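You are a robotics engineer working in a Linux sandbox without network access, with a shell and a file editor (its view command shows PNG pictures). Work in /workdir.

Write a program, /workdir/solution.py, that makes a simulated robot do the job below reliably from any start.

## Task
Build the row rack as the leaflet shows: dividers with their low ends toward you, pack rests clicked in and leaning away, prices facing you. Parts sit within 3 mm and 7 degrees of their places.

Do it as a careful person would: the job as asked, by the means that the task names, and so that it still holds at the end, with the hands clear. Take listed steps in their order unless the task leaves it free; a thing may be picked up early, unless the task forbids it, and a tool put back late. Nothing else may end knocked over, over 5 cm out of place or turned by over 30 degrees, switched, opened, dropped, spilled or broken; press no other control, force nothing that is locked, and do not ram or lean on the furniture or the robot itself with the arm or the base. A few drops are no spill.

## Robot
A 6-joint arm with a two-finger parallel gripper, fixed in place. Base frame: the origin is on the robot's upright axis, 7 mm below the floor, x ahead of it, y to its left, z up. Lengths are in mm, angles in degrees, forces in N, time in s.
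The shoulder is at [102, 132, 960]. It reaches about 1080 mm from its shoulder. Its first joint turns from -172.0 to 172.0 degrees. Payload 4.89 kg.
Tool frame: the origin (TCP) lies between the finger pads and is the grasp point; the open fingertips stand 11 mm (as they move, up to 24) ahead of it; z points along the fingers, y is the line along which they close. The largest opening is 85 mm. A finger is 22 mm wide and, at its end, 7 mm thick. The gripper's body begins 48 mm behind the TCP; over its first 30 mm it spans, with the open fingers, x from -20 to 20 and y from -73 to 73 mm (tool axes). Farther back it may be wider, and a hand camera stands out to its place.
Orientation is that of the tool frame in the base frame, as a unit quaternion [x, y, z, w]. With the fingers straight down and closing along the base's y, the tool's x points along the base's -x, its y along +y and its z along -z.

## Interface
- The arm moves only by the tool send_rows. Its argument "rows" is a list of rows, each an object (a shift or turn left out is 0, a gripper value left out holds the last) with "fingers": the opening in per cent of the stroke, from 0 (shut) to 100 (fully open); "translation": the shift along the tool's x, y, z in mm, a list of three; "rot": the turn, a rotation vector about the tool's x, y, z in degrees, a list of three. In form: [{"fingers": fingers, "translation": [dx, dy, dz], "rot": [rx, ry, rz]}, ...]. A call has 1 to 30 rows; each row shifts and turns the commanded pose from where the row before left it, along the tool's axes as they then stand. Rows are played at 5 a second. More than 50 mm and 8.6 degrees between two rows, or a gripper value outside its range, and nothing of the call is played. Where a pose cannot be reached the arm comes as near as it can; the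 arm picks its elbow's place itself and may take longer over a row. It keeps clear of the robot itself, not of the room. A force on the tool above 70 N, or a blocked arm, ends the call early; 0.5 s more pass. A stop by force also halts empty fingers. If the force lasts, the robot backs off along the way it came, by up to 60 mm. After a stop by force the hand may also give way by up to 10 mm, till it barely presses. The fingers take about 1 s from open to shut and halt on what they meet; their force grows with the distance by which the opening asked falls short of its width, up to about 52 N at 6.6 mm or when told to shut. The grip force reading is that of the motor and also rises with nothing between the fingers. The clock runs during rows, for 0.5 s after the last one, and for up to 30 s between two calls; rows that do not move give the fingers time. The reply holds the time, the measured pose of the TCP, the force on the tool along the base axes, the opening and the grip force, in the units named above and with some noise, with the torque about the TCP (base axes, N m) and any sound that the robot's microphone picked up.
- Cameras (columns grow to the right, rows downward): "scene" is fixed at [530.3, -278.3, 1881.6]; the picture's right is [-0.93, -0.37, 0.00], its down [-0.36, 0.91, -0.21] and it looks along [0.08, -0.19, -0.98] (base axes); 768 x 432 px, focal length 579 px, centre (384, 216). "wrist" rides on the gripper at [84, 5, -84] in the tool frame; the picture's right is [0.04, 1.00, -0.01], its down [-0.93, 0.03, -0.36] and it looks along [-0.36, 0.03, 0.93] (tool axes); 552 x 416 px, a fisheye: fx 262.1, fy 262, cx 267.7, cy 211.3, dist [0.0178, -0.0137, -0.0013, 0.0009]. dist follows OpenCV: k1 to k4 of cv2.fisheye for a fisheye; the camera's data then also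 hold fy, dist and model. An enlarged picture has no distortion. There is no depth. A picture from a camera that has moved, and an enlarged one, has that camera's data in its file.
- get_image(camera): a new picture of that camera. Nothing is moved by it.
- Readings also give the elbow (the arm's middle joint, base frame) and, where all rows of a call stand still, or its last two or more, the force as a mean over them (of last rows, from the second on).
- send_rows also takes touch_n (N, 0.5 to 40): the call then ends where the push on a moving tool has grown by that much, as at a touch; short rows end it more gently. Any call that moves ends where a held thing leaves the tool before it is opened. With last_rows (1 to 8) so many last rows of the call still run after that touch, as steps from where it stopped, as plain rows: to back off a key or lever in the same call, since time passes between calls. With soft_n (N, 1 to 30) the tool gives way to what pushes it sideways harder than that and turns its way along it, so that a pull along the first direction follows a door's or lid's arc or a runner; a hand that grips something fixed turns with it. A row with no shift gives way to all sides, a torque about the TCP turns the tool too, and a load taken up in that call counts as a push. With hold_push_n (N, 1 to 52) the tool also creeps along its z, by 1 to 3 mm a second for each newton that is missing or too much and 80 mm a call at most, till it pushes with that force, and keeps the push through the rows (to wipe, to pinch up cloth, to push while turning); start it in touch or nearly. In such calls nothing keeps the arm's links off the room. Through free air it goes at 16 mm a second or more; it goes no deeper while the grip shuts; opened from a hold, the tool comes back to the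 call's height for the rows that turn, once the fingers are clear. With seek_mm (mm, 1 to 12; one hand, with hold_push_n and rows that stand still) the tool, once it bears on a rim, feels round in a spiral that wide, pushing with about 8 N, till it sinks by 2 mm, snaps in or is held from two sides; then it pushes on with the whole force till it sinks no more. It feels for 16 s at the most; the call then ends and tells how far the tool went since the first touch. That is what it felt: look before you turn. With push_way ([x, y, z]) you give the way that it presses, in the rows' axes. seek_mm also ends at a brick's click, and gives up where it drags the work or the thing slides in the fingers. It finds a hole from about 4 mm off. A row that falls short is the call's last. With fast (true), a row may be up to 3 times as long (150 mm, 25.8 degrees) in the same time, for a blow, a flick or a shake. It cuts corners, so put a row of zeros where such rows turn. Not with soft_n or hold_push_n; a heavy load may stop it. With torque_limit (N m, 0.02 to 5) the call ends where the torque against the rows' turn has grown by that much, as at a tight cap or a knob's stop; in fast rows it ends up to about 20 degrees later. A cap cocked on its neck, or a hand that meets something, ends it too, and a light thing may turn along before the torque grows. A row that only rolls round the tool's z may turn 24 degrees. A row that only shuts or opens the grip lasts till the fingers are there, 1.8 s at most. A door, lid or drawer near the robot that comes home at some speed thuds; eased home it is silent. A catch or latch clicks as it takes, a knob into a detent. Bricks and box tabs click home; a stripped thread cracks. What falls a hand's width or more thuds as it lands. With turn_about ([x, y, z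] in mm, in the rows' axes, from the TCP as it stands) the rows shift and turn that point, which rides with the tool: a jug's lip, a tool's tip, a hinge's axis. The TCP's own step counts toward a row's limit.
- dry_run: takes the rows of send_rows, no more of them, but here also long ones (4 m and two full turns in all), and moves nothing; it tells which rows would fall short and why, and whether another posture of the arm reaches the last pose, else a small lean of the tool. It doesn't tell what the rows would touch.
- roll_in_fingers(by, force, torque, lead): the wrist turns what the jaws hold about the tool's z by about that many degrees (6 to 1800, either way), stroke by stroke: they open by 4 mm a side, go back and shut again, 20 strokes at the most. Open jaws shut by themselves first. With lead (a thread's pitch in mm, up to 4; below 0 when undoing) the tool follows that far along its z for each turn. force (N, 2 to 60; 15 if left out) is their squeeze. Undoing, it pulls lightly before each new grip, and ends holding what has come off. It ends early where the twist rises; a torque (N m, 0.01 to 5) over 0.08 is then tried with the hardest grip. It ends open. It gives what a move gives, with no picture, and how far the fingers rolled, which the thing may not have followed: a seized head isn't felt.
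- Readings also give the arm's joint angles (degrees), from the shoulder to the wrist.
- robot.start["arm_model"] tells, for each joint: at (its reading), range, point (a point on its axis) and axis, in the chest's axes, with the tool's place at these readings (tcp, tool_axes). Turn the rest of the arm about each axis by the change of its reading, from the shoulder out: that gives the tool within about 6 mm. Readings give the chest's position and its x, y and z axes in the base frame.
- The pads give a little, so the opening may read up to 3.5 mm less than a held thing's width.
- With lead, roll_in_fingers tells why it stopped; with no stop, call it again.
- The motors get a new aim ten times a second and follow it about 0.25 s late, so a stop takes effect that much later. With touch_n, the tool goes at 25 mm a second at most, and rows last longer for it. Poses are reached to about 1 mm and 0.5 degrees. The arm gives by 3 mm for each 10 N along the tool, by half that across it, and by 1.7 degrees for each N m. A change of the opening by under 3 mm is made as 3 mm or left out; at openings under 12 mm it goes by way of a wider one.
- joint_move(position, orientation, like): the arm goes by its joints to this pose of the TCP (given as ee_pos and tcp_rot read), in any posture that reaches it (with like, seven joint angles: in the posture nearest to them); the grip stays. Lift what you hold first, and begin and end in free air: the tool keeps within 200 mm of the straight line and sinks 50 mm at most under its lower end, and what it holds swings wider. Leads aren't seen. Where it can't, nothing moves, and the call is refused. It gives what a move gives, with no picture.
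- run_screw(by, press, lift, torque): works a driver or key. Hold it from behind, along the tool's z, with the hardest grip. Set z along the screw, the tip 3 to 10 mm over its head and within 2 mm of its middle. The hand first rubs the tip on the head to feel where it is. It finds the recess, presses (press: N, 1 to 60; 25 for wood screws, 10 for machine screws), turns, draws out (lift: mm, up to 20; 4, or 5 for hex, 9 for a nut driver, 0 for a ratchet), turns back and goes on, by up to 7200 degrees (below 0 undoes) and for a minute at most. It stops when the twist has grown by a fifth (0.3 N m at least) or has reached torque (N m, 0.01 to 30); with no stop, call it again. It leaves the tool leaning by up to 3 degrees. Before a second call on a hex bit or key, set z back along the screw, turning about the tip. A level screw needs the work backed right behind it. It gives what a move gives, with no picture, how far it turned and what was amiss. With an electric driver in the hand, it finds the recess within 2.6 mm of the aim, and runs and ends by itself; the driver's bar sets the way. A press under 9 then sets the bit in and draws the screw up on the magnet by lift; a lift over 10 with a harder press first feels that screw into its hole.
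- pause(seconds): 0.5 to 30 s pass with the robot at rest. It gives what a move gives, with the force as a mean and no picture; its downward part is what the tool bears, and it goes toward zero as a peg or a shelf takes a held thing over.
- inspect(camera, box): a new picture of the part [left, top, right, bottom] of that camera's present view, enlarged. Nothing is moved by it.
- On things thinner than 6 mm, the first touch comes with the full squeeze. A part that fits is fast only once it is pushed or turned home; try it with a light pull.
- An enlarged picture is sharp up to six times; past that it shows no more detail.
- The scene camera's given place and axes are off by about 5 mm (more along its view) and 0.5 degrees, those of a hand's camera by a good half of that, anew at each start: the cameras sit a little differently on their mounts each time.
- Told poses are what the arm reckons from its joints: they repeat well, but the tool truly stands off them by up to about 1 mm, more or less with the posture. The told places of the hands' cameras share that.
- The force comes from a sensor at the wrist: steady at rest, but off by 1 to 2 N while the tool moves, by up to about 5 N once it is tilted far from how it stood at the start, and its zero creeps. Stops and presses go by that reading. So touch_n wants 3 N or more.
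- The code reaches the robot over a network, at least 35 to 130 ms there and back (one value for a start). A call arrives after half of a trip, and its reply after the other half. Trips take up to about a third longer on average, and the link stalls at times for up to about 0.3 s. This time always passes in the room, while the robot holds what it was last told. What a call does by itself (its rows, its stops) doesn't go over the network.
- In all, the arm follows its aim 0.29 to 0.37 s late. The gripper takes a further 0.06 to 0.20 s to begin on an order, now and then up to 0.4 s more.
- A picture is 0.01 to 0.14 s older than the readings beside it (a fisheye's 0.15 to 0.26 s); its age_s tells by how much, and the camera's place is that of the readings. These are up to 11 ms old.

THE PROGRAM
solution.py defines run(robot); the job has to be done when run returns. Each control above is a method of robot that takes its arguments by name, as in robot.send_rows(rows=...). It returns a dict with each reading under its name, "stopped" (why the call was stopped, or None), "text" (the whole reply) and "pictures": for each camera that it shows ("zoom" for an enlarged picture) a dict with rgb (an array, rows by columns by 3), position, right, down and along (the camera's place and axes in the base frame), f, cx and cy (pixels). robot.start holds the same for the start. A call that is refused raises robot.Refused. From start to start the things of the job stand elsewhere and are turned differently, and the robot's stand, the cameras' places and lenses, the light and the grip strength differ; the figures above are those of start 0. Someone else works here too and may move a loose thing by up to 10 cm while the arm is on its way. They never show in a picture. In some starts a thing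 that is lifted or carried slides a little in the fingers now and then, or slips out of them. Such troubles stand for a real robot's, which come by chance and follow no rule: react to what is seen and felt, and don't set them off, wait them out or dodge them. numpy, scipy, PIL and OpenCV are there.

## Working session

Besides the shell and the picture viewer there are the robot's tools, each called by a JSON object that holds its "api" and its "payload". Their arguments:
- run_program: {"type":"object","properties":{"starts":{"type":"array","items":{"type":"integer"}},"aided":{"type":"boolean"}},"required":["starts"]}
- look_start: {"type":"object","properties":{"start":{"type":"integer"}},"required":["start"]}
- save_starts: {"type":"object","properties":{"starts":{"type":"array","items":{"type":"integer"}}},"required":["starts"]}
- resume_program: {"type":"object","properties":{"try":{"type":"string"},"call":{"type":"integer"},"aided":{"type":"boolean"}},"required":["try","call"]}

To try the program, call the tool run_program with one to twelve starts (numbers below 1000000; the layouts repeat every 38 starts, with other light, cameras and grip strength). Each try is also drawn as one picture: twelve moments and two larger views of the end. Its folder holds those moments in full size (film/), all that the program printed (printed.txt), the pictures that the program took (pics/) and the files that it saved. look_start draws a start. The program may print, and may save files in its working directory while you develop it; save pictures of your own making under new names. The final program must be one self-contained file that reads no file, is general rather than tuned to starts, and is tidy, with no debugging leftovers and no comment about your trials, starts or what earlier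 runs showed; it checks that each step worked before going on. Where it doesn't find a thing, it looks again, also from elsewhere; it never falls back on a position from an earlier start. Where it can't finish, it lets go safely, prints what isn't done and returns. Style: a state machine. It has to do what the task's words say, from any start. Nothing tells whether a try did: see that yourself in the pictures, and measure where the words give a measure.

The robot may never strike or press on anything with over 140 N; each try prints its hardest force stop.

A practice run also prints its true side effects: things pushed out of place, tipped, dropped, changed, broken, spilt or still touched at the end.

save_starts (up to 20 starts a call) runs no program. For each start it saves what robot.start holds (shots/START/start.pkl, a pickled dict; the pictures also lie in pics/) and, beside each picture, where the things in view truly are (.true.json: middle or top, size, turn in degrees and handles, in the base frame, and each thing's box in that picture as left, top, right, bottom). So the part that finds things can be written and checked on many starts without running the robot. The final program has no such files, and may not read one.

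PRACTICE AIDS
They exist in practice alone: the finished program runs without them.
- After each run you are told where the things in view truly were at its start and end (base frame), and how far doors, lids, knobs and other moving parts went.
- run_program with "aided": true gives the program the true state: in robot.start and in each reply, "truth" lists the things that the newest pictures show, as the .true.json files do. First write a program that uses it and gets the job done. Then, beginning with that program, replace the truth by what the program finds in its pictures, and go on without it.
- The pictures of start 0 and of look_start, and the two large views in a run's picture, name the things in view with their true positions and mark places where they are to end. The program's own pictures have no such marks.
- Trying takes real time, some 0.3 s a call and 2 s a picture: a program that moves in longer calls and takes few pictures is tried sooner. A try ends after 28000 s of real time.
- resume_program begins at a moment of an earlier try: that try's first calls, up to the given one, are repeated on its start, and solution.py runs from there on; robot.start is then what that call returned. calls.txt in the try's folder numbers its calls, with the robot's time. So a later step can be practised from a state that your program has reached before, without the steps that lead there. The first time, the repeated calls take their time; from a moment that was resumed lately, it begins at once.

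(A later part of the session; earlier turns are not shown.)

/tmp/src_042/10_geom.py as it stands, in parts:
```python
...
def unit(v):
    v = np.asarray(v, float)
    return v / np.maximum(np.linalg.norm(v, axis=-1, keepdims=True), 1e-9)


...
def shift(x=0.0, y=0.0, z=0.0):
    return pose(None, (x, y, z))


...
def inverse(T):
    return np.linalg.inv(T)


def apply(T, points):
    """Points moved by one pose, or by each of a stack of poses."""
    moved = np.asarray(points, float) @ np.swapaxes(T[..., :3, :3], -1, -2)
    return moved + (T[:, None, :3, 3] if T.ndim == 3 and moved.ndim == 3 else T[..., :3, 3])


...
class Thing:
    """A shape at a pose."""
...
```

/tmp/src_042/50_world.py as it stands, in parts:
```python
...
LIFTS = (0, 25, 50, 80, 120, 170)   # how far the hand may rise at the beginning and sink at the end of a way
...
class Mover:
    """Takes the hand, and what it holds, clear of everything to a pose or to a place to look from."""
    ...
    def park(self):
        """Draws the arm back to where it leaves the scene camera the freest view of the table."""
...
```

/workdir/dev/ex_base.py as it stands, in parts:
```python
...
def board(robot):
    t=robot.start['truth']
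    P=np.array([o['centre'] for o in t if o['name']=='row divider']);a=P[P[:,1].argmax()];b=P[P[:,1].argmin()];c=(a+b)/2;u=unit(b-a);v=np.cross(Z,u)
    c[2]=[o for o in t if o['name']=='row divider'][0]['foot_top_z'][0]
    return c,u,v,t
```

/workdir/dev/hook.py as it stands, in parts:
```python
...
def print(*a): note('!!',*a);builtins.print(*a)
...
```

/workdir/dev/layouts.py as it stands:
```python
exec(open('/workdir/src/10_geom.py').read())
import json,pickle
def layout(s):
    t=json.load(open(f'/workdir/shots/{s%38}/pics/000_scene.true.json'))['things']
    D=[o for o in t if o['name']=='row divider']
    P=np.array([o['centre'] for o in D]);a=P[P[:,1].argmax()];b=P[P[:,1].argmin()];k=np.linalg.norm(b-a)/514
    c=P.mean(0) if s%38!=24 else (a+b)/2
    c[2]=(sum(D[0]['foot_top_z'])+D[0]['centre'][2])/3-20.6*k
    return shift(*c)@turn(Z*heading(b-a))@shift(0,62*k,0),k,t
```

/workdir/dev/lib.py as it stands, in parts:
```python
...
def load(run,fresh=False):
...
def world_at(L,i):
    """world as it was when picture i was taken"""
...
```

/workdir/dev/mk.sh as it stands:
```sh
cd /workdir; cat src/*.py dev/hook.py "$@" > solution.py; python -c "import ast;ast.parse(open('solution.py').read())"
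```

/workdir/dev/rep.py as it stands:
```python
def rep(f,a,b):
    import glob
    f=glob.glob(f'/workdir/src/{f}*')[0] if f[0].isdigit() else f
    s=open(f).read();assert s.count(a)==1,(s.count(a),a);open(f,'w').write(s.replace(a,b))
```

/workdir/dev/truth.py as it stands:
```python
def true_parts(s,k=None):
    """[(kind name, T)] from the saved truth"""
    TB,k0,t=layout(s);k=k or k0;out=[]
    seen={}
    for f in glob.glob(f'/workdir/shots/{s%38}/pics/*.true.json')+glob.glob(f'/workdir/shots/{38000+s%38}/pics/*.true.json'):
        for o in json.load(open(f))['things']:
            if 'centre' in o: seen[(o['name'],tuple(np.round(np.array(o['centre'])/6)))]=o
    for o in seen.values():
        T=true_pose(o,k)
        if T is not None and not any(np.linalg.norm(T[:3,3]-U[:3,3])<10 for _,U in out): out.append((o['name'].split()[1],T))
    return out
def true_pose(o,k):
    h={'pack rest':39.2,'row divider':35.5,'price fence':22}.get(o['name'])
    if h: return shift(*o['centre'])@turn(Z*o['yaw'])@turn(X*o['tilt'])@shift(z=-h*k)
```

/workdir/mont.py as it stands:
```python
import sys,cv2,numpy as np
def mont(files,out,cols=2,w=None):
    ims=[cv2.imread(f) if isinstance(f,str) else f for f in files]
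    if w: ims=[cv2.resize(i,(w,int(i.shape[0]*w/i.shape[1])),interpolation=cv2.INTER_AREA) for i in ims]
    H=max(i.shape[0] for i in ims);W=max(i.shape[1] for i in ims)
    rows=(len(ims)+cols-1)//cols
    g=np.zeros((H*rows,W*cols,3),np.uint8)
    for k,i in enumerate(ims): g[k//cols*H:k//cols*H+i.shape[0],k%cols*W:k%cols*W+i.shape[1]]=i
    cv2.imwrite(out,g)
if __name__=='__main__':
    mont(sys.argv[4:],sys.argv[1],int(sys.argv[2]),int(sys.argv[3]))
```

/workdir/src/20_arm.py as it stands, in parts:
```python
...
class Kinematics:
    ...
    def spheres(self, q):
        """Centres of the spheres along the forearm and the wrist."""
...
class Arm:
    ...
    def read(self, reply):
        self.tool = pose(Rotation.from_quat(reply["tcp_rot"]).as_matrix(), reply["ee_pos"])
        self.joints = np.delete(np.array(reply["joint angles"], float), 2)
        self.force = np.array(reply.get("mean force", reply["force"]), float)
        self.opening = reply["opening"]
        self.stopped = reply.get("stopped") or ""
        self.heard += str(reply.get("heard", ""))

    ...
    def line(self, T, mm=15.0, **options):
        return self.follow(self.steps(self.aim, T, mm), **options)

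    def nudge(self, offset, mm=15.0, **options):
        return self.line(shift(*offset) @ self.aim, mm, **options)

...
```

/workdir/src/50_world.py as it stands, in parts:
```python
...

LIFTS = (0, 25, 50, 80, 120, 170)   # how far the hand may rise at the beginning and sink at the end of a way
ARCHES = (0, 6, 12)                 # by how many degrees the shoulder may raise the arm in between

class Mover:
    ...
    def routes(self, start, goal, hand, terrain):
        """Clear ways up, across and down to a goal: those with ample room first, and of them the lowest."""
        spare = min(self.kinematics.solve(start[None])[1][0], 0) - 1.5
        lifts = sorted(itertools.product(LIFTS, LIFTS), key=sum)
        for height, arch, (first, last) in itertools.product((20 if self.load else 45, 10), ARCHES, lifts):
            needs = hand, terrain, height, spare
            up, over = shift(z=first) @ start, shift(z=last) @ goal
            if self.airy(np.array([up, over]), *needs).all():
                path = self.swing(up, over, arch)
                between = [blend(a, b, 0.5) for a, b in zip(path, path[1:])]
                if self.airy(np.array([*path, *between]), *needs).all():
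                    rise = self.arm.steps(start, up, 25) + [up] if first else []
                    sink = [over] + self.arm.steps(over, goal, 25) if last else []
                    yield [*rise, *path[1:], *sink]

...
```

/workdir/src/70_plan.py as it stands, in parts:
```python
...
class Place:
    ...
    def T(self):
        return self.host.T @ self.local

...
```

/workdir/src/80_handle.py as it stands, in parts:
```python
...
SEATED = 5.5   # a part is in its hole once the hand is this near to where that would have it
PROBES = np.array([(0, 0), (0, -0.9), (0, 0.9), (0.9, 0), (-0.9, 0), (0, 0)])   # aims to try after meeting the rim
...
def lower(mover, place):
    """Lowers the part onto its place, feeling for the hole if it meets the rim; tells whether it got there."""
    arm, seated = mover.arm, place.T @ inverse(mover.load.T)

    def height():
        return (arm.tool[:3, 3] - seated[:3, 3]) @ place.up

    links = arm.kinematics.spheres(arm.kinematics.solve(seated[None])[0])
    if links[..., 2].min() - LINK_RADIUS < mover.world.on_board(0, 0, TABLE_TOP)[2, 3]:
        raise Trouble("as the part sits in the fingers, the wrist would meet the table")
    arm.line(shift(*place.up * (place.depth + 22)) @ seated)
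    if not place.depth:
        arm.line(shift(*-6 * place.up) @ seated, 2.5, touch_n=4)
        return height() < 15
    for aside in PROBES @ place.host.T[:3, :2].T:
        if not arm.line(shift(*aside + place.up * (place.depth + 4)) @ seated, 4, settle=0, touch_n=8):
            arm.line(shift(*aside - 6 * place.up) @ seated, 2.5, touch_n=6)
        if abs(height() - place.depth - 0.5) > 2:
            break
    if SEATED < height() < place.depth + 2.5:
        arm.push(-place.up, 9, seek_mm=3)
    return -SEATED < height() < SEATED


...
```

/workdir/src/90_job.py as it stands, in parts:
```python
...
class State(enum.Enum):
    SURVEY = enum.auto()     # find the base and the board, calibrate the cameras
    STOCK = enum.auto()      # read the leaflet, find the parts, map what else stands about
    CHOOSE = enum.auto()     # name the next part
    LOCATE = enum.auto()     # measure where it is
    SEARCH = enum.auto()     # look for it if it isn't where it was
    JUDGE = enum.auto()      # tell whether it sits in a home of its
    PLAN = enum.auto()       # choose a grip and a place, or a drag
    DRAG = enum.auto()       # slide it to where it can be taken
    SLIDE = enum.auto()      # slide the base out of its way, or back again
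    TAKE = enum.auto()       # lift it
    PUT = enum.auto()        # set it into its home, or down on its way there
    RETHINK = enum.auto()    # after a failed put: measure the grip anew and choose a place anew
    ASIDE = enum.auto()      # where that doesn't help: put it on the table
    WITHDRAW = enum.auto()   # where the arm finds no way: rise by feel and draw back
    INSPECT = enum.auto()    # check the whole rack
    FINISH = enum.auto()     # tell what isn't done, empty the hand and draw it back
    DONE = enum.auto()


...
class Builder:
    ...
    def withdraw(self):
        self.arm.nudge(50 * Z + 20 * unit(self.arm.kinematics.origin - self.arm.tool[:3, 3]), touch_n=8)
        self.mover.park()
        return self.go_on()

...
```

```bash
cd /workdir && python - <<'E'
exec(open('dev/rep.py').read())
rep('80','''    for aside in PROBES @ place.host.T[:3, :2].T:
        if not arm.line(shift(*aside + place.up * (place.depth + 4)) @ seated, 4, settle=0, touch_n=8):
            arm.line(shift(*aside - 6 * place.up) @ seated, 2.5, touch_n=6)
        if abs(height() - place.depth - 0.5) > 2:
            break
    if SEATED < height() < place.depth + 2.5:
''','''    rim_at = place.depth
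    for aside in PROBES @ place.host.T[:3, :2].T:
        if not arm.line(shift(*aside + place.up * (rim_at + 4)) @ seated, 4, settle=0, touch_n=8):
            arm.line(shift(*aside - 6 * place.up) @ seated, 2.5, touch_n=6)
        rim_at = max(height(), place.depth)
        if not -1.5 < height() - place.depth < 4:
            break
    if SEATED < height() < place.depth + 4:
''')
rep('50','''LIFTS = (0, 25, 50, 80, 120, 170)   # how far the hand may rise at the beginning and sink at the end of a way
ARCHES = (0, 6, 12)                 # by''','''LIFTS = (0, 25, 50, 80, 120, 170, -40)   # how far the hand may rise at the beginning and sink at the end of a way
ARCHES = (0, 6, 12, -6)                  # by''')
rep('50','''itertools.product(LIFTS, LIFTS), key=sum)''','''itertools.product(LIFTS, LIFTS), key=lambda pair: np.abs(pair).sum())''')
rep('90','''        self.arm.nudge(50 * Z + 20 * unit(self.arm.kinematics.origin - self.arm.tool[:3, 3]), touch_n=8)
''','''        arm, rise = self.arm, np.clip(self.world.board.T[2, 3] + 180 - self.arm.tool[2, 3], 0, 50)
        arm.nudge(rise * Z + (70 - rise) * unit((arm.kinematics.origin - arm.tool[:3, 3]) * (1, 1, 0)), touch_n=8)
''')
rep('90','# where the arm finds no way: rise by feel and draw back','# where the arm finds no way: draw back by feel')
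E
cat > dev/t_stuck.py <<'E'
# from every logged look pose (a little raised), is there a way to the park pose and to a low pose?
exec(open('/workdir/dev/lib.py').read())
for a in sys.argv[1:]:
    L=load(a);arm=L['arm'];m=Mover(arm,L['eyes']);k=arm.kinematics;arm.can_follow=lambda p:True;arm.follow=lambda *a,**k:0;arm.settle_aim=lambda:0;out=[]
    for i,e in enumerate(L['log']):
        if e['tag'] in('survey','stock'): continue
        s=apply(inverse(e['world'][1]),k.spheres(e['joints'][None])[0]);s=s[s[:,1]>-125]
        if not len(s) or s[:,2].max()<485: continue
        m.world,p=world_at(L,i);m.load=None if e['load'] is None else Thing(p.shape,e['load']);arm.tool=arm.aim=shift(z=2)@e['tool'];arm.joints=e['joints'];arm.opening=e['opening']
        t=time.time()
        try: m.park();r='ok'
        except Stuck: r='STUCK'
        out.append('%d:%.0f %s %.1fs'%(i,s[:,2].max(),r,time.time()-t))
    print(a,out)
E
python dev/t_stuck.py 043_start152028 043_start152034 043_start152016 043_start152001; awk '$1>300 && $1<560' runs/043_start152034/trace.txt | grep -vE "host|still|match|real" | tr -s ' ' | cut -c1-120 | head -48
```

```text
043_start152028 ['153:503 ok 0.1s']
043_start152034 ['93:491 ok 0.1s', '100:491 ok 0.1s']
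043_start152016 []
043_start152001 []
 307.2 load 0.89 75 in tool [-0.2 0.4 0.5 -0.1 -0.2 0.1]
 308.8 #245 3 [-0.3 0.2 31.7] F [ 0. -0.3 0.5] o 34.7 
 310.4 #246 5 {'touch_n': 8} [-0.2 0.4 14.2] F [0.2 0.3 0.3] o 34.7 
 312.6 #247 11 {'touch_n': 6} [-0. 0.6 1.1] F [ 0.6 -0.4 1. ] o 34.7 stopped in row 8: the force on the tool ch 
 312.6 lower True [ 0.3 0.5 1.1 -0. -0.3 0.3]
 314.2 #248 5 {'hold_push_n': 20} [-0. 1.2 0.9] F [-0.8 1. 16.2] o 34.7 
 315.9 #249 5 {'hold_push_n': 30} [0.2 1.1 0. ] F [-3.3 2.6 27.7] o 34.7 snap
 317.1 #250 3 [0.1 0.9 0. ] F [ 3.4 -2.1 4.7] o 34.7 
 318.3 #251 3 [0.1 0.9 0. ] F [ 0.8 -3.2 1.2] o 34.7 
 319.6 #252 3 [0.1 1. 0. ] F [ 0.2 -0.4 1.4] o 34.7 
 319.6 click True
 320.8 #253 1 [0.1 0.8 1. ] F [ 0.5 -0.2 1.1] o 46.8 
 322.9 #254 7 [-0.1 0.7 40.3] F [0. 0.3 0.6] o 46.8 
 330.6 off place [-0.2 0.3 -0.1 -0.4 0.1 0.1]
 340.7 plan 34 grip 286 w 34 cost 35 tilt 48 -> stop [103. 19. -10.] tilt 61 3.0s
 354.3 #277 12 {'touch_n': 6} [-0.6 -0.3 0.1] F [-0.9 -0.1 -1. ] o 46.5 
 355.8 #278 1 [-0.5 -0.4 0.2] F [-1. -0.1 -0.7] o 34.7 
 357.5 #279 4 {'touch_n': 15} [-0.5 -0.4 17.8] F [-0.9 -0.5 -1.3] o 34.7 
 357.5 took [ 0.3 0. -0.1 0. 0.1 0. ]
 369.6 load 0.94 84 in tool [-3.5 0. 0.4 0.1 -2.4 0.1]
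 374.9 load 0.84 85 in tool [-3.7 -0. 1.9 0. -2.1 -0. ]
 374.9 load 0.46 85 in tool [ 3.5 0. 3.4 -142.1 0. 110.5]
 374.9 load 0.88 86 in tool [-3.1 -0.1 0.3 0. -2.2 0.1]
 381.4 #291 3 [ 0.2 -0.1 32.3] F [-2.1 1.2 0.7] o 34.7 
 383.0 #292 5 {'touch_n': 8} [ 0.1 -0.3 13.8] F [-2.4 0.7 1.5] o 34.7 
 384.3 #293 11 {'touch_n': 6} [-0. -0.8 13.3] F [-1.5 1.4 1.9] o 34.7 stopped in row 3: the force on the tool ch 
 384.3 lower False [-0.1 0.7 13.4 -0.2 0.1 0. ]
 386.1 #294 6 [ 0. -0.1 53.1] F [-1.6 1.6 0.9] o 34.7 
 386.1 !! PUT: the pack rest did not go in
 391.2 load 0.88 87 in tool [-3.1 -0. 5. -0. -3.2 0. ]
 391.2 load 0.47 87 in tool [ -2.9 -0. 5.4 160.6 0.3 -81.2]
 391.2 load 0.92 88 in tool [-5.4 0.1 6.3 0.1 -3.1 0.2]
 397.3 load 0.95 90 in tool [ 0.9 -0.2 -0.2 0. 0.4 0.1]
 397.3 !! PUT: as the part sits in the fingers, the wrist would meet the table
 425.6 load 0.89 94 in tool [ 1.7 0. 2.2 -0. 0.6 0. ]
 425.6 load 0.55 94 in tool [ 6.6 0. 5.2 -150.1 -0.7 99.3]
 425.6 load 0.91 95 in tool [ 0.4 0.1 0.6 -0. 0.4 0. ]
 436.0 load 0.96 97 in tool [ 0.3 -0.3 -1. -0. -0. 0.1]
 436.0 !! PUT: as the part sits in the fingers, the wrist would meet the table
 464.0 load 0.87 101 in tool [ 2.9 0. 3.9 -0.1 3. 0. ]
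 464.0 load 0.56 101 in tool [ 6.4 0.1 9.8 -145.7 -0.8 105.7]
 464.0 load 0.91 102 in tool [ 1.7 0.2 2.4 -0. 2.9 0.1]
 474.0 load 0.93 104 in tool [ 1.9 -0.3 1.2 -0.1 2.2 0. ]
 475.6 #339 3 [ 0.6 -0.2 32. ] F [-2. 1. 1.3] o 34.7 
 477.3 #340 5 {'touch_n': 8} [ 0.3 -0.4 14.6] F [-1.7 0.7 1.1] o 34.7 
 479.6 #341 11 {'touch_n': 6} [ 0.6 -0.7 1. ] F [-2.2 0.9 2.6] o 34.7 stopped in row 9: the force on the tool ch 
 479.6 lower True [-0.7 0.5 1.2 -0.2 0.2 0. ]
 480.9 #342 1 [ 0.6 -0.7 1. ] F [-2.3 1.1 2. ] o 46.8 
```

```bash
cd /workdir && awk 'length>120{print FILENAME": "FNR}' src/*.py; sh dev/mk.sh && python dev/smoke.py 030_start38027:187 | uniq -c | tail -20; wc -l src/*.py
```

```text
      1 The rack is built.
   233 src/10_geom.py
   196 src/20_arm.py
   292 src/30_vision.py
   178 src/40_kit.py
   230 src/50_world.py
   123 src/60_survey.py
   209 src/65_find.py
    52 src/66_clutter.py
    91 src/67_track.py
   145 src/70_plan.py
   158 src/80_handle.py
   123 src/85_room.py
   261 src/90_job.py
  2291 total
```

{"api": "run_program", "payload": {"starts": [152028,152015,152000,152006,152010,152013,152014,152017,152020,152022,152023,152025]}}

```text
start 152028: the program ran to its end; ended at 5830 s after 3381 calls; force stops 0; side effects: none; picture: runs/044_start152028/film.png
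truly, at the start (base frame, mm): row divider middle [516.0, 570.0, 777.0], turned -168.0 degrees; row divider middle [535.0, 509.0, 774.0], turned -167.0 degrees; row divider middle [608.0, 116.0, 777.0], turned -168.0 degrees; row divider middle [618.0, 70.0, 777.0], turned -168.0 degrees; price fence middle [488.0, 304.0, 763.0], turned 102.0 degrees; price fence middle [464.0, 420.0, 763.0], turned -78.0 degrees; price fence middle [528.0, 174.0, 760.0], turned -80.0 degrees; pack rest middle [607.0, 666.0, 737.0], turned -95.0 degrees; pack rest middle [693.0, 84.0, 745.0], turned -179.0 degrees; pack rest middle [479.0, 78.0, 741.0], turned 11.0 degrees; row rack base middle [627.0, 332.0, 747.0], turned -78.0 degrees; row rack parts board middle [594.0, 325.0, 742.0], turned -78.0 degrees; row rack leaflet middle [856.0, 373.0, 869.0], turned -78.0 degrees
truly, at the end (base frame, mm): row divider middle [641.0, 460.0, 781.0], turned -15.0 degrees; row divider middle [414.0, 51.0, 734.0], turned 84.0 degrees; row divider middle [460.0, 87.0, 737.0], turned -157.0 degrees; row divider middle [360.0, 372.0, 752.0], turned -168.0 degrees; price fence middle [489.0, 300.0, 763.0], turned 102.0 degrees; price fence middle [466.0, 415.0, 763.0], turned -78.0 degrees; price fence middle [550.0, 175.0, 740.0], turned -80.0 degrees; pack rest middle [401.0, 177.0, 745.0], turned -105.0 degrees; pack rest middle [678.0, 148.0, 754.0], turned 44.0 degrees; pack rest middle [595.0, 428.0, 765.0], turned -127.0 degrees; row rack base middle [597.0, 313.0, 755.0], turned -105.0 degrees; row rack parts board middle [596.0, 321.0, 742.0], turned -78.0 degrees; yellow t-shirt middle [797.0, -95.0, 767.0], its own corners (two of the hem, then the upper outer ends) [[713.0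, -102.0, 732.0], [798.0, -66.0, 732.0], [833.0, -191.0, 731.0], [725.0, -33.0, 731.0]], the middle of its top edge [897.0, -145.0, 737.0], 17% lying open
t go in
RETHINK: the base is no longer to be seen
RETHINK: the base is no longer to be seen
RETHINK: the base is no longer to be seen
PUT: the base is no longer to be seen
PUT: the base is no longer to be seen
RETHINK: the base is no longer to be seen
RETHINK: the base is no longer to be seen
RETHINK: the base is no longer to be seen
PUT: the base is no longer to be seen
PUT: the base is no longer to be seen
RETHINK: the base is no longer to be seen
RETHINK: the base is no longer to be seen
RETHINK: the base is no longer to be seen
ASIDE: the part slipped out of the fingers
PUT: the base is no longer to be seen
PUT: the base is no longer to be seen
RETHINK: the base is no longer to be seen
RETHINK: the base is no longer to be seen
RETHINK: the base is no longer to be seen
TAKE: the part slipped out of the fingers
TAKE: the part slipped out of the fingers
PUT: the divider did not go in
PUT: the divider did not go in
RETHINK: the base is no longer to be seen
RETHINK: the base is no longer to be seen
RETHINK: the base is no longer to be seen
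PUT: the base is no longer to be seen
PUT: the base is no longer to be seen
RETHINK: the base is no longer to be seen
RETHINK: the base is no longer to be seen
RETHINK: the base is no longer to be seen
PUT: the base is no longer to be seen
PUT: the base is no longer to be seen
RETHINK: the base is no longer to be seen
RETHINK: the base is no longer to be seen
RETHINK: the base is no longer to be seen
PUT: the base is no longer to be seen
PUT: the base is no longer to be seen
RETHINK: the base is no longer to be seen
RETHINK: the base is no longer to be seen
RETHINK: the base is no longer to be seen
PLAN: there is no way to take the divider home
TAKE: the divider is no longer where it was
TAKE: the fingers met something on the way to the part
TAKE: the fingers met something on the way to the part
PLAN: there is no way to take the fence home
PLAN: there is no way to take the fence home
PLAN: there is no way to take the fence home
PLAN: there is no way to take the fence home
SEARCH: a fence is nowhere to be seen
SEARCH: a fence is nowhere to be seen
PLAN: there is no way to take the fence home
PLAN: there is no way to take the fence home
PLAN: there is no way to take the fence home
PLAN: there is no way to take the fence home
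PLAN: there is no way to take the fence home
PLAN: there is no way to take the fence home
INSPECT: the base is no longer to be seen
Not fitted: pack rest, divider, divider, divider, fence, fence, fence

start 152015: the program ran to its end; ended at 1086 s after 685 calls; force stops 0; side effects: none; picture: runs/044_start152015/film.png
truly, at the start (base frame, mm): row divider middle [502.0, 608.0, 780.0], turned -168.0 degrees; row divider middle [511.0, 561.0, 780.0], turned -168.0 degrees; row divider middle [597.0, 143.0, 780.0], turned -168.0 degrees; row divider middle [607.0, 95.0, 780.0], turned -168.0 degrees; price fence middle [449.0, 454.0, 766.0], turned -78.0 degrees; price fence middle [498.0, 216.0, 766.0], turned 102.0 degrees; price fence middle [473.0, 335.0, 766.0], turned -78.0 degrees; pack rest middle [614.0, 677.0, 745.0], turned 23.0 degrees; pack rest middle [685.0, 141.0, 748.0], turned 9.0 degrees; pack rest middle [491.0, 7.0, 744.0], turned -5.0 degrees
truly, at the end (base frame, mm): row divider middle [589.0, 515.0, 784.0], turned 12.0 degrees; row divider middle [609.0, 415.0, 784.0], turned 11.0 degrees; row divider middle [650.0, 216.0, 784.0], turned 12.0 degrees; row divider middle [630.0, 315.0, 784.0], turned 11.0 degrees; price fence middle [544.0, 455.0, 770.0], turned -79.0 degrees; price fence middle [565.0, 354.0, 770.0], turned -79.0 degrees; price fence middle [585.0, 253.0, 770.0], turned -79.0 degrees; pack rest middle [615.0, 469.0, 788.0], turned -78.0 degrees; pack rest middle [656.0, 268.0, 788.0], turned -79.0 degrees; pack rest middle [635.0, 368.0, 788.0], turned -79.0 degrees; row rack parts board middle [583.0, 358.0, 745.0], turned -78.0 degrees
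The rack is built.

start 152000: the program ran to its end; ended at 1677 s after 1042 calls; force stops 0; side effects: none; picture: runs/044_start152000/film.png
truly, at the start (base frame, mm): row divider middle [820.0, -406.0, 793.0], turned 123.0 degrees; row divider middle [781.0, -432.0, 793.0], turned 123.0 degrees; row divider middle [435.0, -659.0, 793.0], turned 123.0 degrees; row divider middle [396.0, -685.0, 793.0], turned 123.0 degrees; price fence middle [566.0, -453.0, 777.0], turned 43.0 degrees; price fence middle [466.0, -543.0, 780.0], turned 33.0 degrees; price fence middle [662.0, -414.0, 780.0], turned 33.0 degrees; pack rest middle [973.0, -484.0, 754.0], turned 90.0 degrees; pack rest middle [477.0, -850.0, 759.0], turned 20.0 degrees; pack rest middle [346.0, -770.0, 754.0], turned 134.0 degrees
truly, at the end (base frame, mm): row divider middle [767.0, -519.0, 797.0], turned -57.0 degrees; row divider middle [685.0, -572.0, 797.0], turned -57.0 degrees; row divider middle [518.0, -682.0, 797.0], turned -57.0 degrees; row divider middle [603.0, -626.0, 797.0], turned -57.0 degrees; price fence middle [697.0, -500.0, 783.0], turned -147.0 degrees; price fence middle [613.0, -554.0, 783.0], turned -147.0 degrees; price fence middle [529.0, -608.0, 783.0], turned -147.0 degrees; pack rest middle [652.0, -612.0, 801.0], turned -146.0 degrees; pack rest middle [735.0, -558.0, 801.0], turned -147.0 degrees; pack rest middle [568.0, -667.0, 801.0], turned -146.0 degrees
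PUT: the part slipped out of the fingers
PUT: the part slipped out of the fingers
PLAN: there is no way to take the divider home
PLAN: there is no way to take the divider home
The rack is built.

start 152006: the program ran to its end; ended at 1051 s after 708 calls; force stops 0; side effects: none; picture: runs/044_start152006/film.png
truly, at the start (base frame, mm): row divider middle [769.0, -342.0, 788.0], turned 131.0 degrees; row divider middle [734.0, -372.0, 788.0], turned 131.0 degrees; row divider middle [426.0, -637.0, 788.0], turned 131.0 degrees; row divider middle [391.0, -668.0, 788.0], turned 131.0 degrees; price fence middle [441.0, -520.0, 775.0], turned -139.0 degrees; price fence middle [529.0, -445.0, 775.0], turned -139.0 degrees; price fence middle [616.0, -369.0, 775.0], turned 41.0 degrees; pack rest middle [854.0, -377.0, 755.0], turned -45.0 degrees; pack rest middle [490.0, -830.0, 754.0], turned -99.0 degrees; pack rest middle [265.0, -645.0, 749.0], turned 75.0 degrees; row rack parts board middle [598.0, -526.0, 754.0], turned -139.0 degrees; row rack base middle [619.0, -550.0, 759.0], turned -139.0 degrees
truly, at the end (base frame, mm): row divider middle [733.0, -455.0, 792.0], turned -49.0 degrees; row divider middle [657.0, -520.0, 792.0], turned -49.0 degrees; row divider middle [509.0, -649.0, 792.0], turned -49.0 degrees; row divider middle [583.0, -585.0, 792.0], turned -49.0 degrees; price fence middle [660.0, -447.0, 778.0], turned -139.0 degrees; price fence middle [587.0, -512.0, 778.0], turned -139.0 degrees; price fence middle [512.0, -575.0, 778.0], turned -139.0 degrees; pack rest middle [631.0, -562.0, 796.0], turned -139.0 degrees; pack rest middle [557.0, -627.0, 796.0], turned -139.0 degrees; pack rest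 middle [705.0, -498.0, 796.0], turned -139.0 degrees
PUT: the part slipped out of the fingers
The rack is built.

start 152010: the program ran to its end; ended at 1025 s after 673 calls; force stops 0; side effects: none; picture: runs/044_start152010/film.png
truly, at the start (base frame, mm): row divider middle [691.0, -380.0, 785.0], turned 124.0 degrees; row divider middle [651.0, -406.0, 785.0], turned -56.0 degrees; row divider middle [302.0, -641.0, 785.0], turned 124.0 degrees; row divider middle [262.0, -668.0, 785.0], turned 124.0 degrees; price fence middle [332.0, -523.0, 771.0], turned -146.0 degrees; price fence middle [530.0, -390.0, 771.0], turned 34.0 degrees; price fence middle [415.0, -449.0, 768.0], turned 34.0 degrees; pack rest middle [801.0, -427.0, 745.0], turned -132.0 degrees; pack rest middle [309.0, -794.0, 753.0], turned 75.0 degrees; pack rest middle [209.0, -691.0, 749.0], turned 72.0 degrees
truly, at the end (base frame, mm): row divider middle [641.0, -493.0, 789.0], turned -56.0 degrees; row divider middle [555.0, -550.0, 789.0], turned -56.0 degrees; row divider middle [387.0, -662.0, 789.0], turned -56.0 degrees; row divider middle [470.0, -607.0, 789.0], turned -56.0 degrees; price fence middle [567.0, -475.0, 775.0], turned -146.0 degrees; price fence middle [482.0, -531.0, 775.0], turned -146.0 degrees; price fence middle [399.0, -587.0, 775.0], turned -146.0 degrees; pack rest middle [606.0, -534.0, 793.0], turned -147.0 degrees; pack rest middle [438.0, -647.0, 793.0], turned -146.0 degrees; pack rest middle [522.0, -590.0, 793.0], turned -146.0 degrees; row rack parts board middle [493.0, -548.0, 750.0], turned -146.0 degrees
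The rack is built.

start 152013: the program ran to its end; ended at 980 s after 647 calls; force stops 0; side effects: none; picture: runs/044_start152013/film.png
truly, at the start (base frame, mm): row divider middle [722.0, 211.0, 793.0], turned 166.0 degrees; row divider middle [710.0, 162.0, 793.0], turned 166.0 degrees; row divider middle [603.0, -262.0, 793.0], turned 166.0 degrees; row divider middle [590.0, -310.0, 793.0], turned 166.0 degrees; price fence middle [574.0, -29.0, 779.0], turned 76.0 degrees; price fence middle [544.0, -150.0, 779.0], turned 76.0 degrees; price fence middle [605.0, 91.0, 779.0], turned 76.0 degrees; pack rest middle [930.0, 207.0, 755.0], turned 46.0 degrees; pack rest middle [700.0, -374.0, 760.0], turned -77.0 degrees; pack rest middle [452.0, -275.0, 756.0], turned 20.0 degrees; yellow t-shirt middle [685.0, -523.0, 781.0], its own corners (two of the hem, then the upper outer ends) [[607.0, -493.0, 746.0], [699.0, -498.0, 746.0], [677.0, -626.0, 745.0], [647.0, -437.0, 745.0]], the middle of its top edge [754.0, -612.0, 751.0], 17% lying open
truly, at the end (base frame, mm): row divider middle [762.0, 87.0, 797.0], turned -14.0 degrees; row divider middle [736.0, -14.0, 797.0], turned -14.0 degrees; row divider middle [683.0, -220.0, 797.0], turned -14.0 degrees; row divider middle [710.0, -118.0, 797.0], turned -14.0 degrees; price fence middle [692.0, 49.0, 783.0], turned -104.0 degrees; price fence middle [667.0, -52.0, 783.0], turned -104.0 degrees; price fence middle [641.0, -155.0, 783.0], turned -104.0 degrees; pack rest middle [764.0, 32.0, 802.0], turned -104.0 degrees; pack rest middle [738.0, -70.0, 802.0], turned -104.0 degrees; pack rest middle [712.0, -173.0, 802.0], turned -104.0 degrees; row rack parts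 board middle [685.0, -57.0, 757.0], turned -104.0 degrees
TAKE: the fingers did not close on the part
PUT: the fence did not go in
The rack is built.

start 152014: the program ran to its end; ended at 9318 s after 4859 calls; force stops 0; side effects: none; picture: runs/044_start152014/film.png
truly, at the start (base frame, mm): row divider middle [634.0, 417.0, 786.0], turned 178.0 degrees; row divider middle [632.0, 369.0, 786.0], turned -2.0 degrees; row divider middle [619.0, -58.0, 786.0], turned 178.0 degrees; row divider middle [617.0, -106.0, 786.0], turned 178.0 degrees; price fence middle [524.0, 170.0, 769.0], turned 81.0 degrees; price fence middle [539.0, 37.0, 772.0], turned 88.0 degrees; price fence middle [547.0, 279.0, 772.0], turned 88.0 degrees; pack rest middle [779.0, 437.0, 754.0], turned -91.0 degrees; pack rest middle [739.0, -132.0, 754.0], turned 67.0 degrees; pack rest middle [630.0, -174.0, 749.0], turned -120.0 degrees; yellow t-shirt middle [755.0, -301.0, 775.0], its own corners (two of the hem, then the upper outer ends) [[671.0, -288.0, 740.0], [762.0, -273.0, 740.0], [768.0, -402.0, 739.0], [699.0, -224.0, 739.0]], the middle of its top edge [840.0, -372.0, 745.0], 17% lying open
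truly, at the end (base frame, mm): row divider middle [684.0, 233.0, 789.0], turned -17.0 degrees; row divider middle [562.0, 272.0, 762.0], turned -126.0 degrees; row divider middle [394.0, 228.0, 740.0], turned 50.0 degrees; row divider middle [410.0, 28.0, 760.0], turned 133.0 degrees; price fence middle [614.0, 198.0, 778.0], turned -107.0 degrees; price fence middle [411.0, -43.0, 760.0], turned -106.0 degrees; price fence middle [404.0, -121.0, 782.0], turned 86.0 degrees; pack rest middle [624.0, -19.0, 806.0], turned -106.0 degrees; pack rest middle [683.0, 177.0, 797.0], turned -107.0 degrees; pack rest middle [654.0, 79.0, 801.0], turned -107.0 degrees
: the base is no longer to be seen
RETHINK: the base is no longer to be seen
TAKE: the fingers met something on the way to the part
TAKE: the fingers met something on the way to the part
TAKE: the fingers met something on the way to the part
PLAN: there is no way to take the divider home
TAKE: the fingers did not close on the part
PUT: the divider did not go in
PUT: the divider did not go in
RETHINK: the base is no longer to be seen
RETHINK: the base is no longer to be seen
RETHINK: the base is no longer to be seen
PUT: the place has been moved
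PUT: the place has been moved
PUT: the place has been moved
PUT: the divider did not go in
PUT: the divider did not go in
ASIDE: the part slipped out of the fingers
TAKE: the fingers did not close on the part
PLAN: there is no way to take the divider home
PUT: the fence did not go in
PUT: the fence did not go in
PUT: the fence did not go in
PUT: the fence did not go in
RETHINK: the part slipped out of the fingers
PUT: the fence did not go in
PUT: the fence did not go in
RETHINK: the base is no longer to be seen
RETHINK: it can't be seen how the part sits in the fingers
RETHINK: the base is no longer to be seen
PUT: the fence did not go in
PUT: the fence did not go in
RETHINK: the base is no longer to be seen
RETHINK: the base is no longer to be seen
RETHINK: the base is no longer to be seen
PUT: the fence did not go in
PUT: the part slipped out of the fingers
PUT: the fence did not go in
PUT: the fence did not go in
RETHINK: the base is no longer to be seen
PUT: the fence did not go in
RETHINK: the base is no longer to be seen
PUT: the fence did not go in
PUT: the place has been moved
PUT: the base is no longer to be seen
RETHINK: the base is no longer to be seen
PUT: the fence did not go in
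PUT: the fence did not go in
RETHINK: the base is no longer to be seen
RETHINK: the base is no longer to be seen
PUT: the part slipped out of the fingers
PUT: the part slipped out of the fingers
PUT: the place has been moved
PUT: the fence did not go in
PUT: the place has been moved
PUT: the place has been moved
PUT: the fence did not go in
PUT: the fence did not go in
PUT: the fence did not go in
PUT: the part slipped out of the fingers
PUT: the fence did not go in
PUT: the fence did not go in
PUT: the fence did not go in
PUT: the place has been moved
PUT: the fence did not go in
SLIDE: the fingers met something on the way to the part
INSPECT: the base is no longer to be seen
Not fitted: divider, divider, divider, fence, fence

start 152017: the program ran to its end; ended at 969 s after 650 calls; force stops 0; side effects: none; picture: runs/044_start152017/film.png
truly, at the start (base frame, mm): row divider middle [595.0, 364.0, 787.0], turned -176.0 degrees; row divider middle [599.0, 315.0, 787.0], turned -176.0 degrees; row divider middle [629.0, -118.0, 787.0], turned -176.0 degrees; row divider middle [632.0, -167.0, 787.0], turned -176.0 degrees; price fence middle [521.0, 216.0, 773.0], turned -86.0 degrees; price fence middle [538.0, -30.0, 773.0], turned 94.0 degrees; price fence middle [530.0, 93.0, 773.0], turned -86.0 degrees; pack rest middle [651.0, 437.0, 746.0], turned 106.0 degrees; pack rest middle [831.0, -156.0, 751.0], turned -73.0 degrees; pack rest middle [619.0, -217.0, 752.0], turned 98.0 degrees; row rack parts board middle [643.0, 101.0, 751.0], turned -86.0 degrees; row rack base middle [678.0, 103.0, 756.0], turned -86.0 degrees; row rack leaflet middle [908.0, 119.0, 876.0], turned -86.0 degrees
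truly, at the end (base frame, mm): row divider middle [671.0, 260.0, 791.0], turned 4.0 degrees; row divider middle [678.0, 156.0, 791.0], turned 4.0 degrees; row divider middle [692.0, -55.0, 791.0], turned 4.0 degrees; row divider middle [685.0, 49.0, 791.0], turned 4.0 degrees; price fence middle [617.0, 203.0, 777.0], turned -86.0 degrees; price fence middle [624.0, 99.0, 777.0], turned -86.0 degrees; price fence middle [631.0, -5.0, 777.0], turned -86.0 degrees; pack rest middle [697.0, 104.0, 796.0], turned -86.0 degrees; pack rest middle [690.0, 209.0, 796.0], turned -86.0 degrees; pack rest middle [704.0, 0.0, 796.0], turned -86.0 degrees; row rack parts board middle [643.0, 101.0, 751.0], turned -86.0 degrees; row rack base middle [677.0, 103.0, 756.0], turned -86.0 degrees
The rack is built.

start 152020: the program ran to its end; ended at 977 s after 648 calls; force stops 0; side effects: none; picture: runs/044_start152020/film.png
truly, at the start (base frame, mm): row divider middle [921.0, -196.0, 779.0], turned 136.0 degrees; row divider middle [887.0, -231.0, 779.0], turned 136.0 degrees; row divider middle [589.0, -545.0, 779.0], turned 136.0 degrees; row divider middle [556.0, -581.0, 779.0], turned 136.0 degrees; price fence middle [678.0, -331.0, 765.0], turned 46.0 degrees; price fence middle [763.0, -241.0, 765.0], turned 46.0 degrees; price fence middle [593.0, -420.0, 765.0], turned 46.0 degrees; pack rest middle [1013.0, -169.0, 738.0], turned 134.0 degrees; pack rest middle [670.0, -602.0, 754.0], turned 92.0 degrees; pack rest middle [436.0, -499.0, 742.0], turned 130.0 degrees; row rack parts board middle [760.0, -408.0, 743.0], turned -134.0 degrees; row rack base middle [785.0, -432.0, 748.0], turned -134.0 degrees
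truly, at the end (base frame, mm): row divider middle [894.0, -323.0, 783.0], turned -44.0 degrees; row divider middle [824.0, -396.0, 783.0], turned -44.0 degrees; row divider middle [679.0, -549.0, 783.0], turned -44.0 degrees; row divider middle [751.0, -474.0, 783.0], turned -44.0 degrees; price fence middle [818.0, -320.0, 769.0], turned -134.0 degrees; price fence middle [746.0, -396.0, 769.0], turned -134.0 degrees; price fence middle [675.0, -471.0, 769.0], turned -133.0 degrees; pack rest middle [799.0, -446.0, 788.0], turned -133.0 degrees; pack rest middle [871.0, -370.0, 788.0], turned -133.0 degrees; pack rest middle [727.0, -521.0, 788.0], turned -134.0 degrees
The rack is built.

start 152022: the program ran to its end; ended at 1091 s after 696 calls; force stops 0; side effects: none; picture: runs/044_start152022/film.png
truly, at the start (base frame, mm): row divider middle [807.0, -65.0, 786.0], turned 142.0 degrees; row divider middle [778.0, -102.0, 786.0], turned 142.0 degrees; row divider middle [521.0, -428.0, 786.0], turned 142.0 degrees; row divider middle [492.0, -465.0, 786.0], turned 142.0 degrees; price fence middle [587.0, -215.0, 772.0], turned 52.0 degrees; price fence middle [514.0, -308.0, 772.0], turned 52.0 degrees; price fence middle [659.0, -123.0, 772.0], turned 52.0 degrees; pack rest middle [953.0, -107.0, 751.0], turned 76.0 degrees; pack rest middle [637.0, -622.0, 746.0], turned 152.0 degrees; pack rest middle [422.0, -486.0, 750.0], turned 179.0 degrees
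truly, at the end (base frame, mm): row divider middle [606.0, -424.0, 789.0], turned -38.0 degrees; row divider middle [793.0, -187.0, 789.0], turned -38.0 degrees; row divider middle [670.0, -343.0, 789.0], turned -38.0 degrees; row divider middle [732.0, -265.0, 789.0], turned -38.0 degrees; price fence middle [719.0, -193.0, 776.0], turned -128.0 degrees; price fence middle [658.0, -272.0, 776.0], turned -128.0 degrees; price fence middle [596.0, -349.0, 776.0], turned -128.0 degrees; pack rest middle [650.0, -393.0, 794.0], turned -127.0 degrees; pack rest middle [712.0, -314.0, 794.0], turned -128.0 degrees; pack rest middle [774.0, -236.0, 794.0], turned -128.0 degrees; row rack parts board middle [672.0, -282.0, 751.0], turned -128.0 degrees
PUT: the divider did not go in
PUT: the part slipped out of the fingers
The rack is built.

start 152023: the program ran to its end; ended at 1519 s after 908 calls; force stops 0; side effects: none; picture: runs/044_start152023/film.png
truly, at the start (base frame, mm): row divider middle [745.0, 429.0, 795.0], turned 169.0 degrees; row divider middle [736.0, 383.0, 795.0], turned 169.0 degrees; row divider middle [660.0, -23.0, 795.0], turned 169.0 degrees; row divider middle [651.0, -69.0, 795.0], turned 169.0 degrees; price fence middle [585.0, 88.0, 779.0], turned 78.0 degrees; price fence middle [598.0, 183.0, 779.0], turned 71.0 degrees; price fence middle [641.0, 310.0, 781.0], turned 79.0 degrees; pack rest middle [900.0, 427.0, 764.0], turned 56.0 degrees; pack rest middle [816.0, -254.0, 755.0], turned 22.0 degrees; pack rest middle [418.0, -242.0, 771.0], turned 49.0 degrees; row rack parts board middle [726.0, 175.0, 761.0], turned -101.0 degrees; row rack base middle [758.0, 169.0, 765.0], turned -101.0 degrees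; glue shelf middle [393.0, 267.0, 759.0], turned 160.0 degrees
truly, at the end (base frame, mm): row divider middle [787.0, 316.0, 799.0], turned -10.0 degrees; row divider middle [769.0, 218.0, 799.0], turned -10.0 degrees; row divider middle [751.0, 121.0, 799.0], turned -10.0 degrees; row divider middle [734.0, 21.0, 799.0], turned -10.0 degrees; price fence middle [724.0, 276.0, 785.0], turned -100.0 degrees; price fence middle [706.0, 178.0, 785.0], turned -100.0 degrees; price fence middle [641.0, 43.0, 759.0], turned 85.0 degrees; pack rest middle [757.0, 68.0, 803.0], turned -100.0 degrees; pack rest middle [775.0, 166.0, 803.0], turned -101.0 degrees; pack rest middle [792.0, 264.0, 803.0], turned -100.0 degrees; glue shelf middle [393.0, 267.0, 759.0], turned 160.0 degrees; row rack parts board middle [725.0, 175.0, 761.0], turned -101.0 degrees
PUT: the part slipped out of the fingers
PUT: the part slipped out of the fingers
PLAN: there is no way to take the fence home
PLAN: there is no way to take the fence home
PLAN: there is no way to take the fence home
PLAN: there is no way to take the fence home
PLAN: there is no way to take the fence home
Not fitted: fence

start 152025: the program ran to its end; ended at 1195 s after 736 calls; force stops 0; side effects: none; picture: runs/044_start152025/film.png
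truly, at the start (base frame, mm): row divider middle [841.0, -46.0, 786.0], turned 141.0 degrees; row divider middle [811.0, -83.0, 786.0], turned -39.0 degrees; row divider middle [551.0, -411.0, 786.0], turned -39.0 degrees; row divider middle [521.0, -448.0, 786.0], turned 141.0 degrees; price fence middle [703.0, -114.0, 769.0], turned 54.0 degrees; price fence middle [544.0, -290.0, 772.0], turned 51.0 degrees; price fence middle [618.0, -197.0, 772.0], turned 51.0 degrees; pack rest middle [1027.0, -141.0, 745.0], turned 143.0 degrees; pack rest middle [597.0, -494.0, 761.0], turned 115.0 degrees; pack rest middle [371.0, -365.0, 745.0], turned -98.0 degrees
truly, at the end (base frame, mm): row divider middle [762.0, -248.0, 789.0], turned -39.0 degrees; row divider middle [826.0, -168.0, 789.0], turned -39.0 degrees; row divider middle [697.0, -327.0, 789.0], turned -39.0 degrees; row divider middle [637.0, -403.0, 789.0], turned -39.0 degrees; price fence middle [751.0, -174.0, 776.0], turned -129.0 degrees; price fence middle [687.0, -252.0, 776.0], turned -129.0 degrees; price fence middle [624.0, -331.0, 776.0], turned -129.0 degrees; pack rest middle [679.0, -375.0, 794.0], turned -129.0 degrees; pack rest middle [805.0, -218.0, 794.0], turned -129.0 degrees; pack rest middle [742.0, -297.0, 794.0], turned -129.0 degrees
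PUT: the pack rest did not go in
PUT: the divider did not go in
PUT: the divider did not go in
PUT: the fence did not go in
The rack is built.
```

```bash
cd /workdir && cat dev/tr.sh && for s in 152028 152014 152023; do echo == $s; head -20 runs/044_start$s/printed.txt; ls runs/044_start$s; done
```

```text
# tr.sh run from to [all] : trace between two robot times
awk -v a=$2 -v b=$3 '$1>=a && $1<=b' /workdir/runs/$1*/trace.txt | grep -vE "^ *[0-9.]+ [A-Z]+ [0-9]* real" | (if [ -z "$4" ]; then grep -vE '#|host|still|off place'; else cat; fi) | sed -E 's/np.float64//g; s/array//g; s/vs guess.*//; s/ +/ /g; s/stopped in row/st/' | cut -c1-130
== 152028
PUT: the part slipped out of the fingers
PUT: the divider did not go in
PUT: the part slipped out of the fingers
TAKE: the part slipped out of the fingers
PUT: the part slipped out of the fingers
PUT: the part slipped out of the fingers
PUT: the base is no longer to be seen
PUT: the base is no longer to be seen
RETHINK: the base is no longer to be seen
RETHINK: the base is no longer to be seen
RETHINK: the base is no longer to be seen
PUT: the base is no longer to be seen
PUT: the base is no longer to be seen
RETHINK: the base is no longer to be seen
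RETHINK: the base is no longer to be seen
RETHINK: the base is no longer to be seen
PUT: the base is no longer to be seen
PUT: the base is no longer to be seen
RETHINK: the base is no longer to be seen
RETHINK: the part slipped out of the fingers
calls.txt
film
film.png
log.pkl
pics
pics.bin
printed.txt
solution.py
trace.txt
== 152014
PUT: the part slipped out of the fingers
PUT: the pack rest did not go in
PUT: the part slipped out of the fingers
PUT: the divider did not go in
PUT: the place has been moved
RETHINK: the base is no longer to be seen
RETHINK: the base is no longer to be seen
PUT: the divider did not go in
RETHINK: it can't be seen how the part sits in the fingers
PUT: the divider did not go in
PUT: the divider did not go in
RETHINK: it can't be seen how the part sits in the fingers
RETHINK: the part slipped out of the fingers
PUT: the part slipped out of the fingers
PUT: the divider did not go in
PUT: the part slipped out of the fingers
PUT: the divider did not go in
RETHINK: it can't be seen how the part sits in the fingers
PUT: the divider did not go in
PUT: the divider did not go in
calls.txt
film
film.png
log.pkl
pics
pics.bin
printed.txt
solution.py
trace.txt
== 152023
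PUT: the part slipped out of the fingers
PUT: the part slipped out of the fingers
PLAN: there is no way to take the fence home
PLAN: there is no way to take the fence home
PLAN: there is no way to take the fence home
PLAN: there is no way to take the fence home
PLAN: there is no way to take the fence home
Not fitted: fence
calls.txt
film
film.png
log.pkl
pics
pics.bin
printed.txt
solution.py
trace.txt
```

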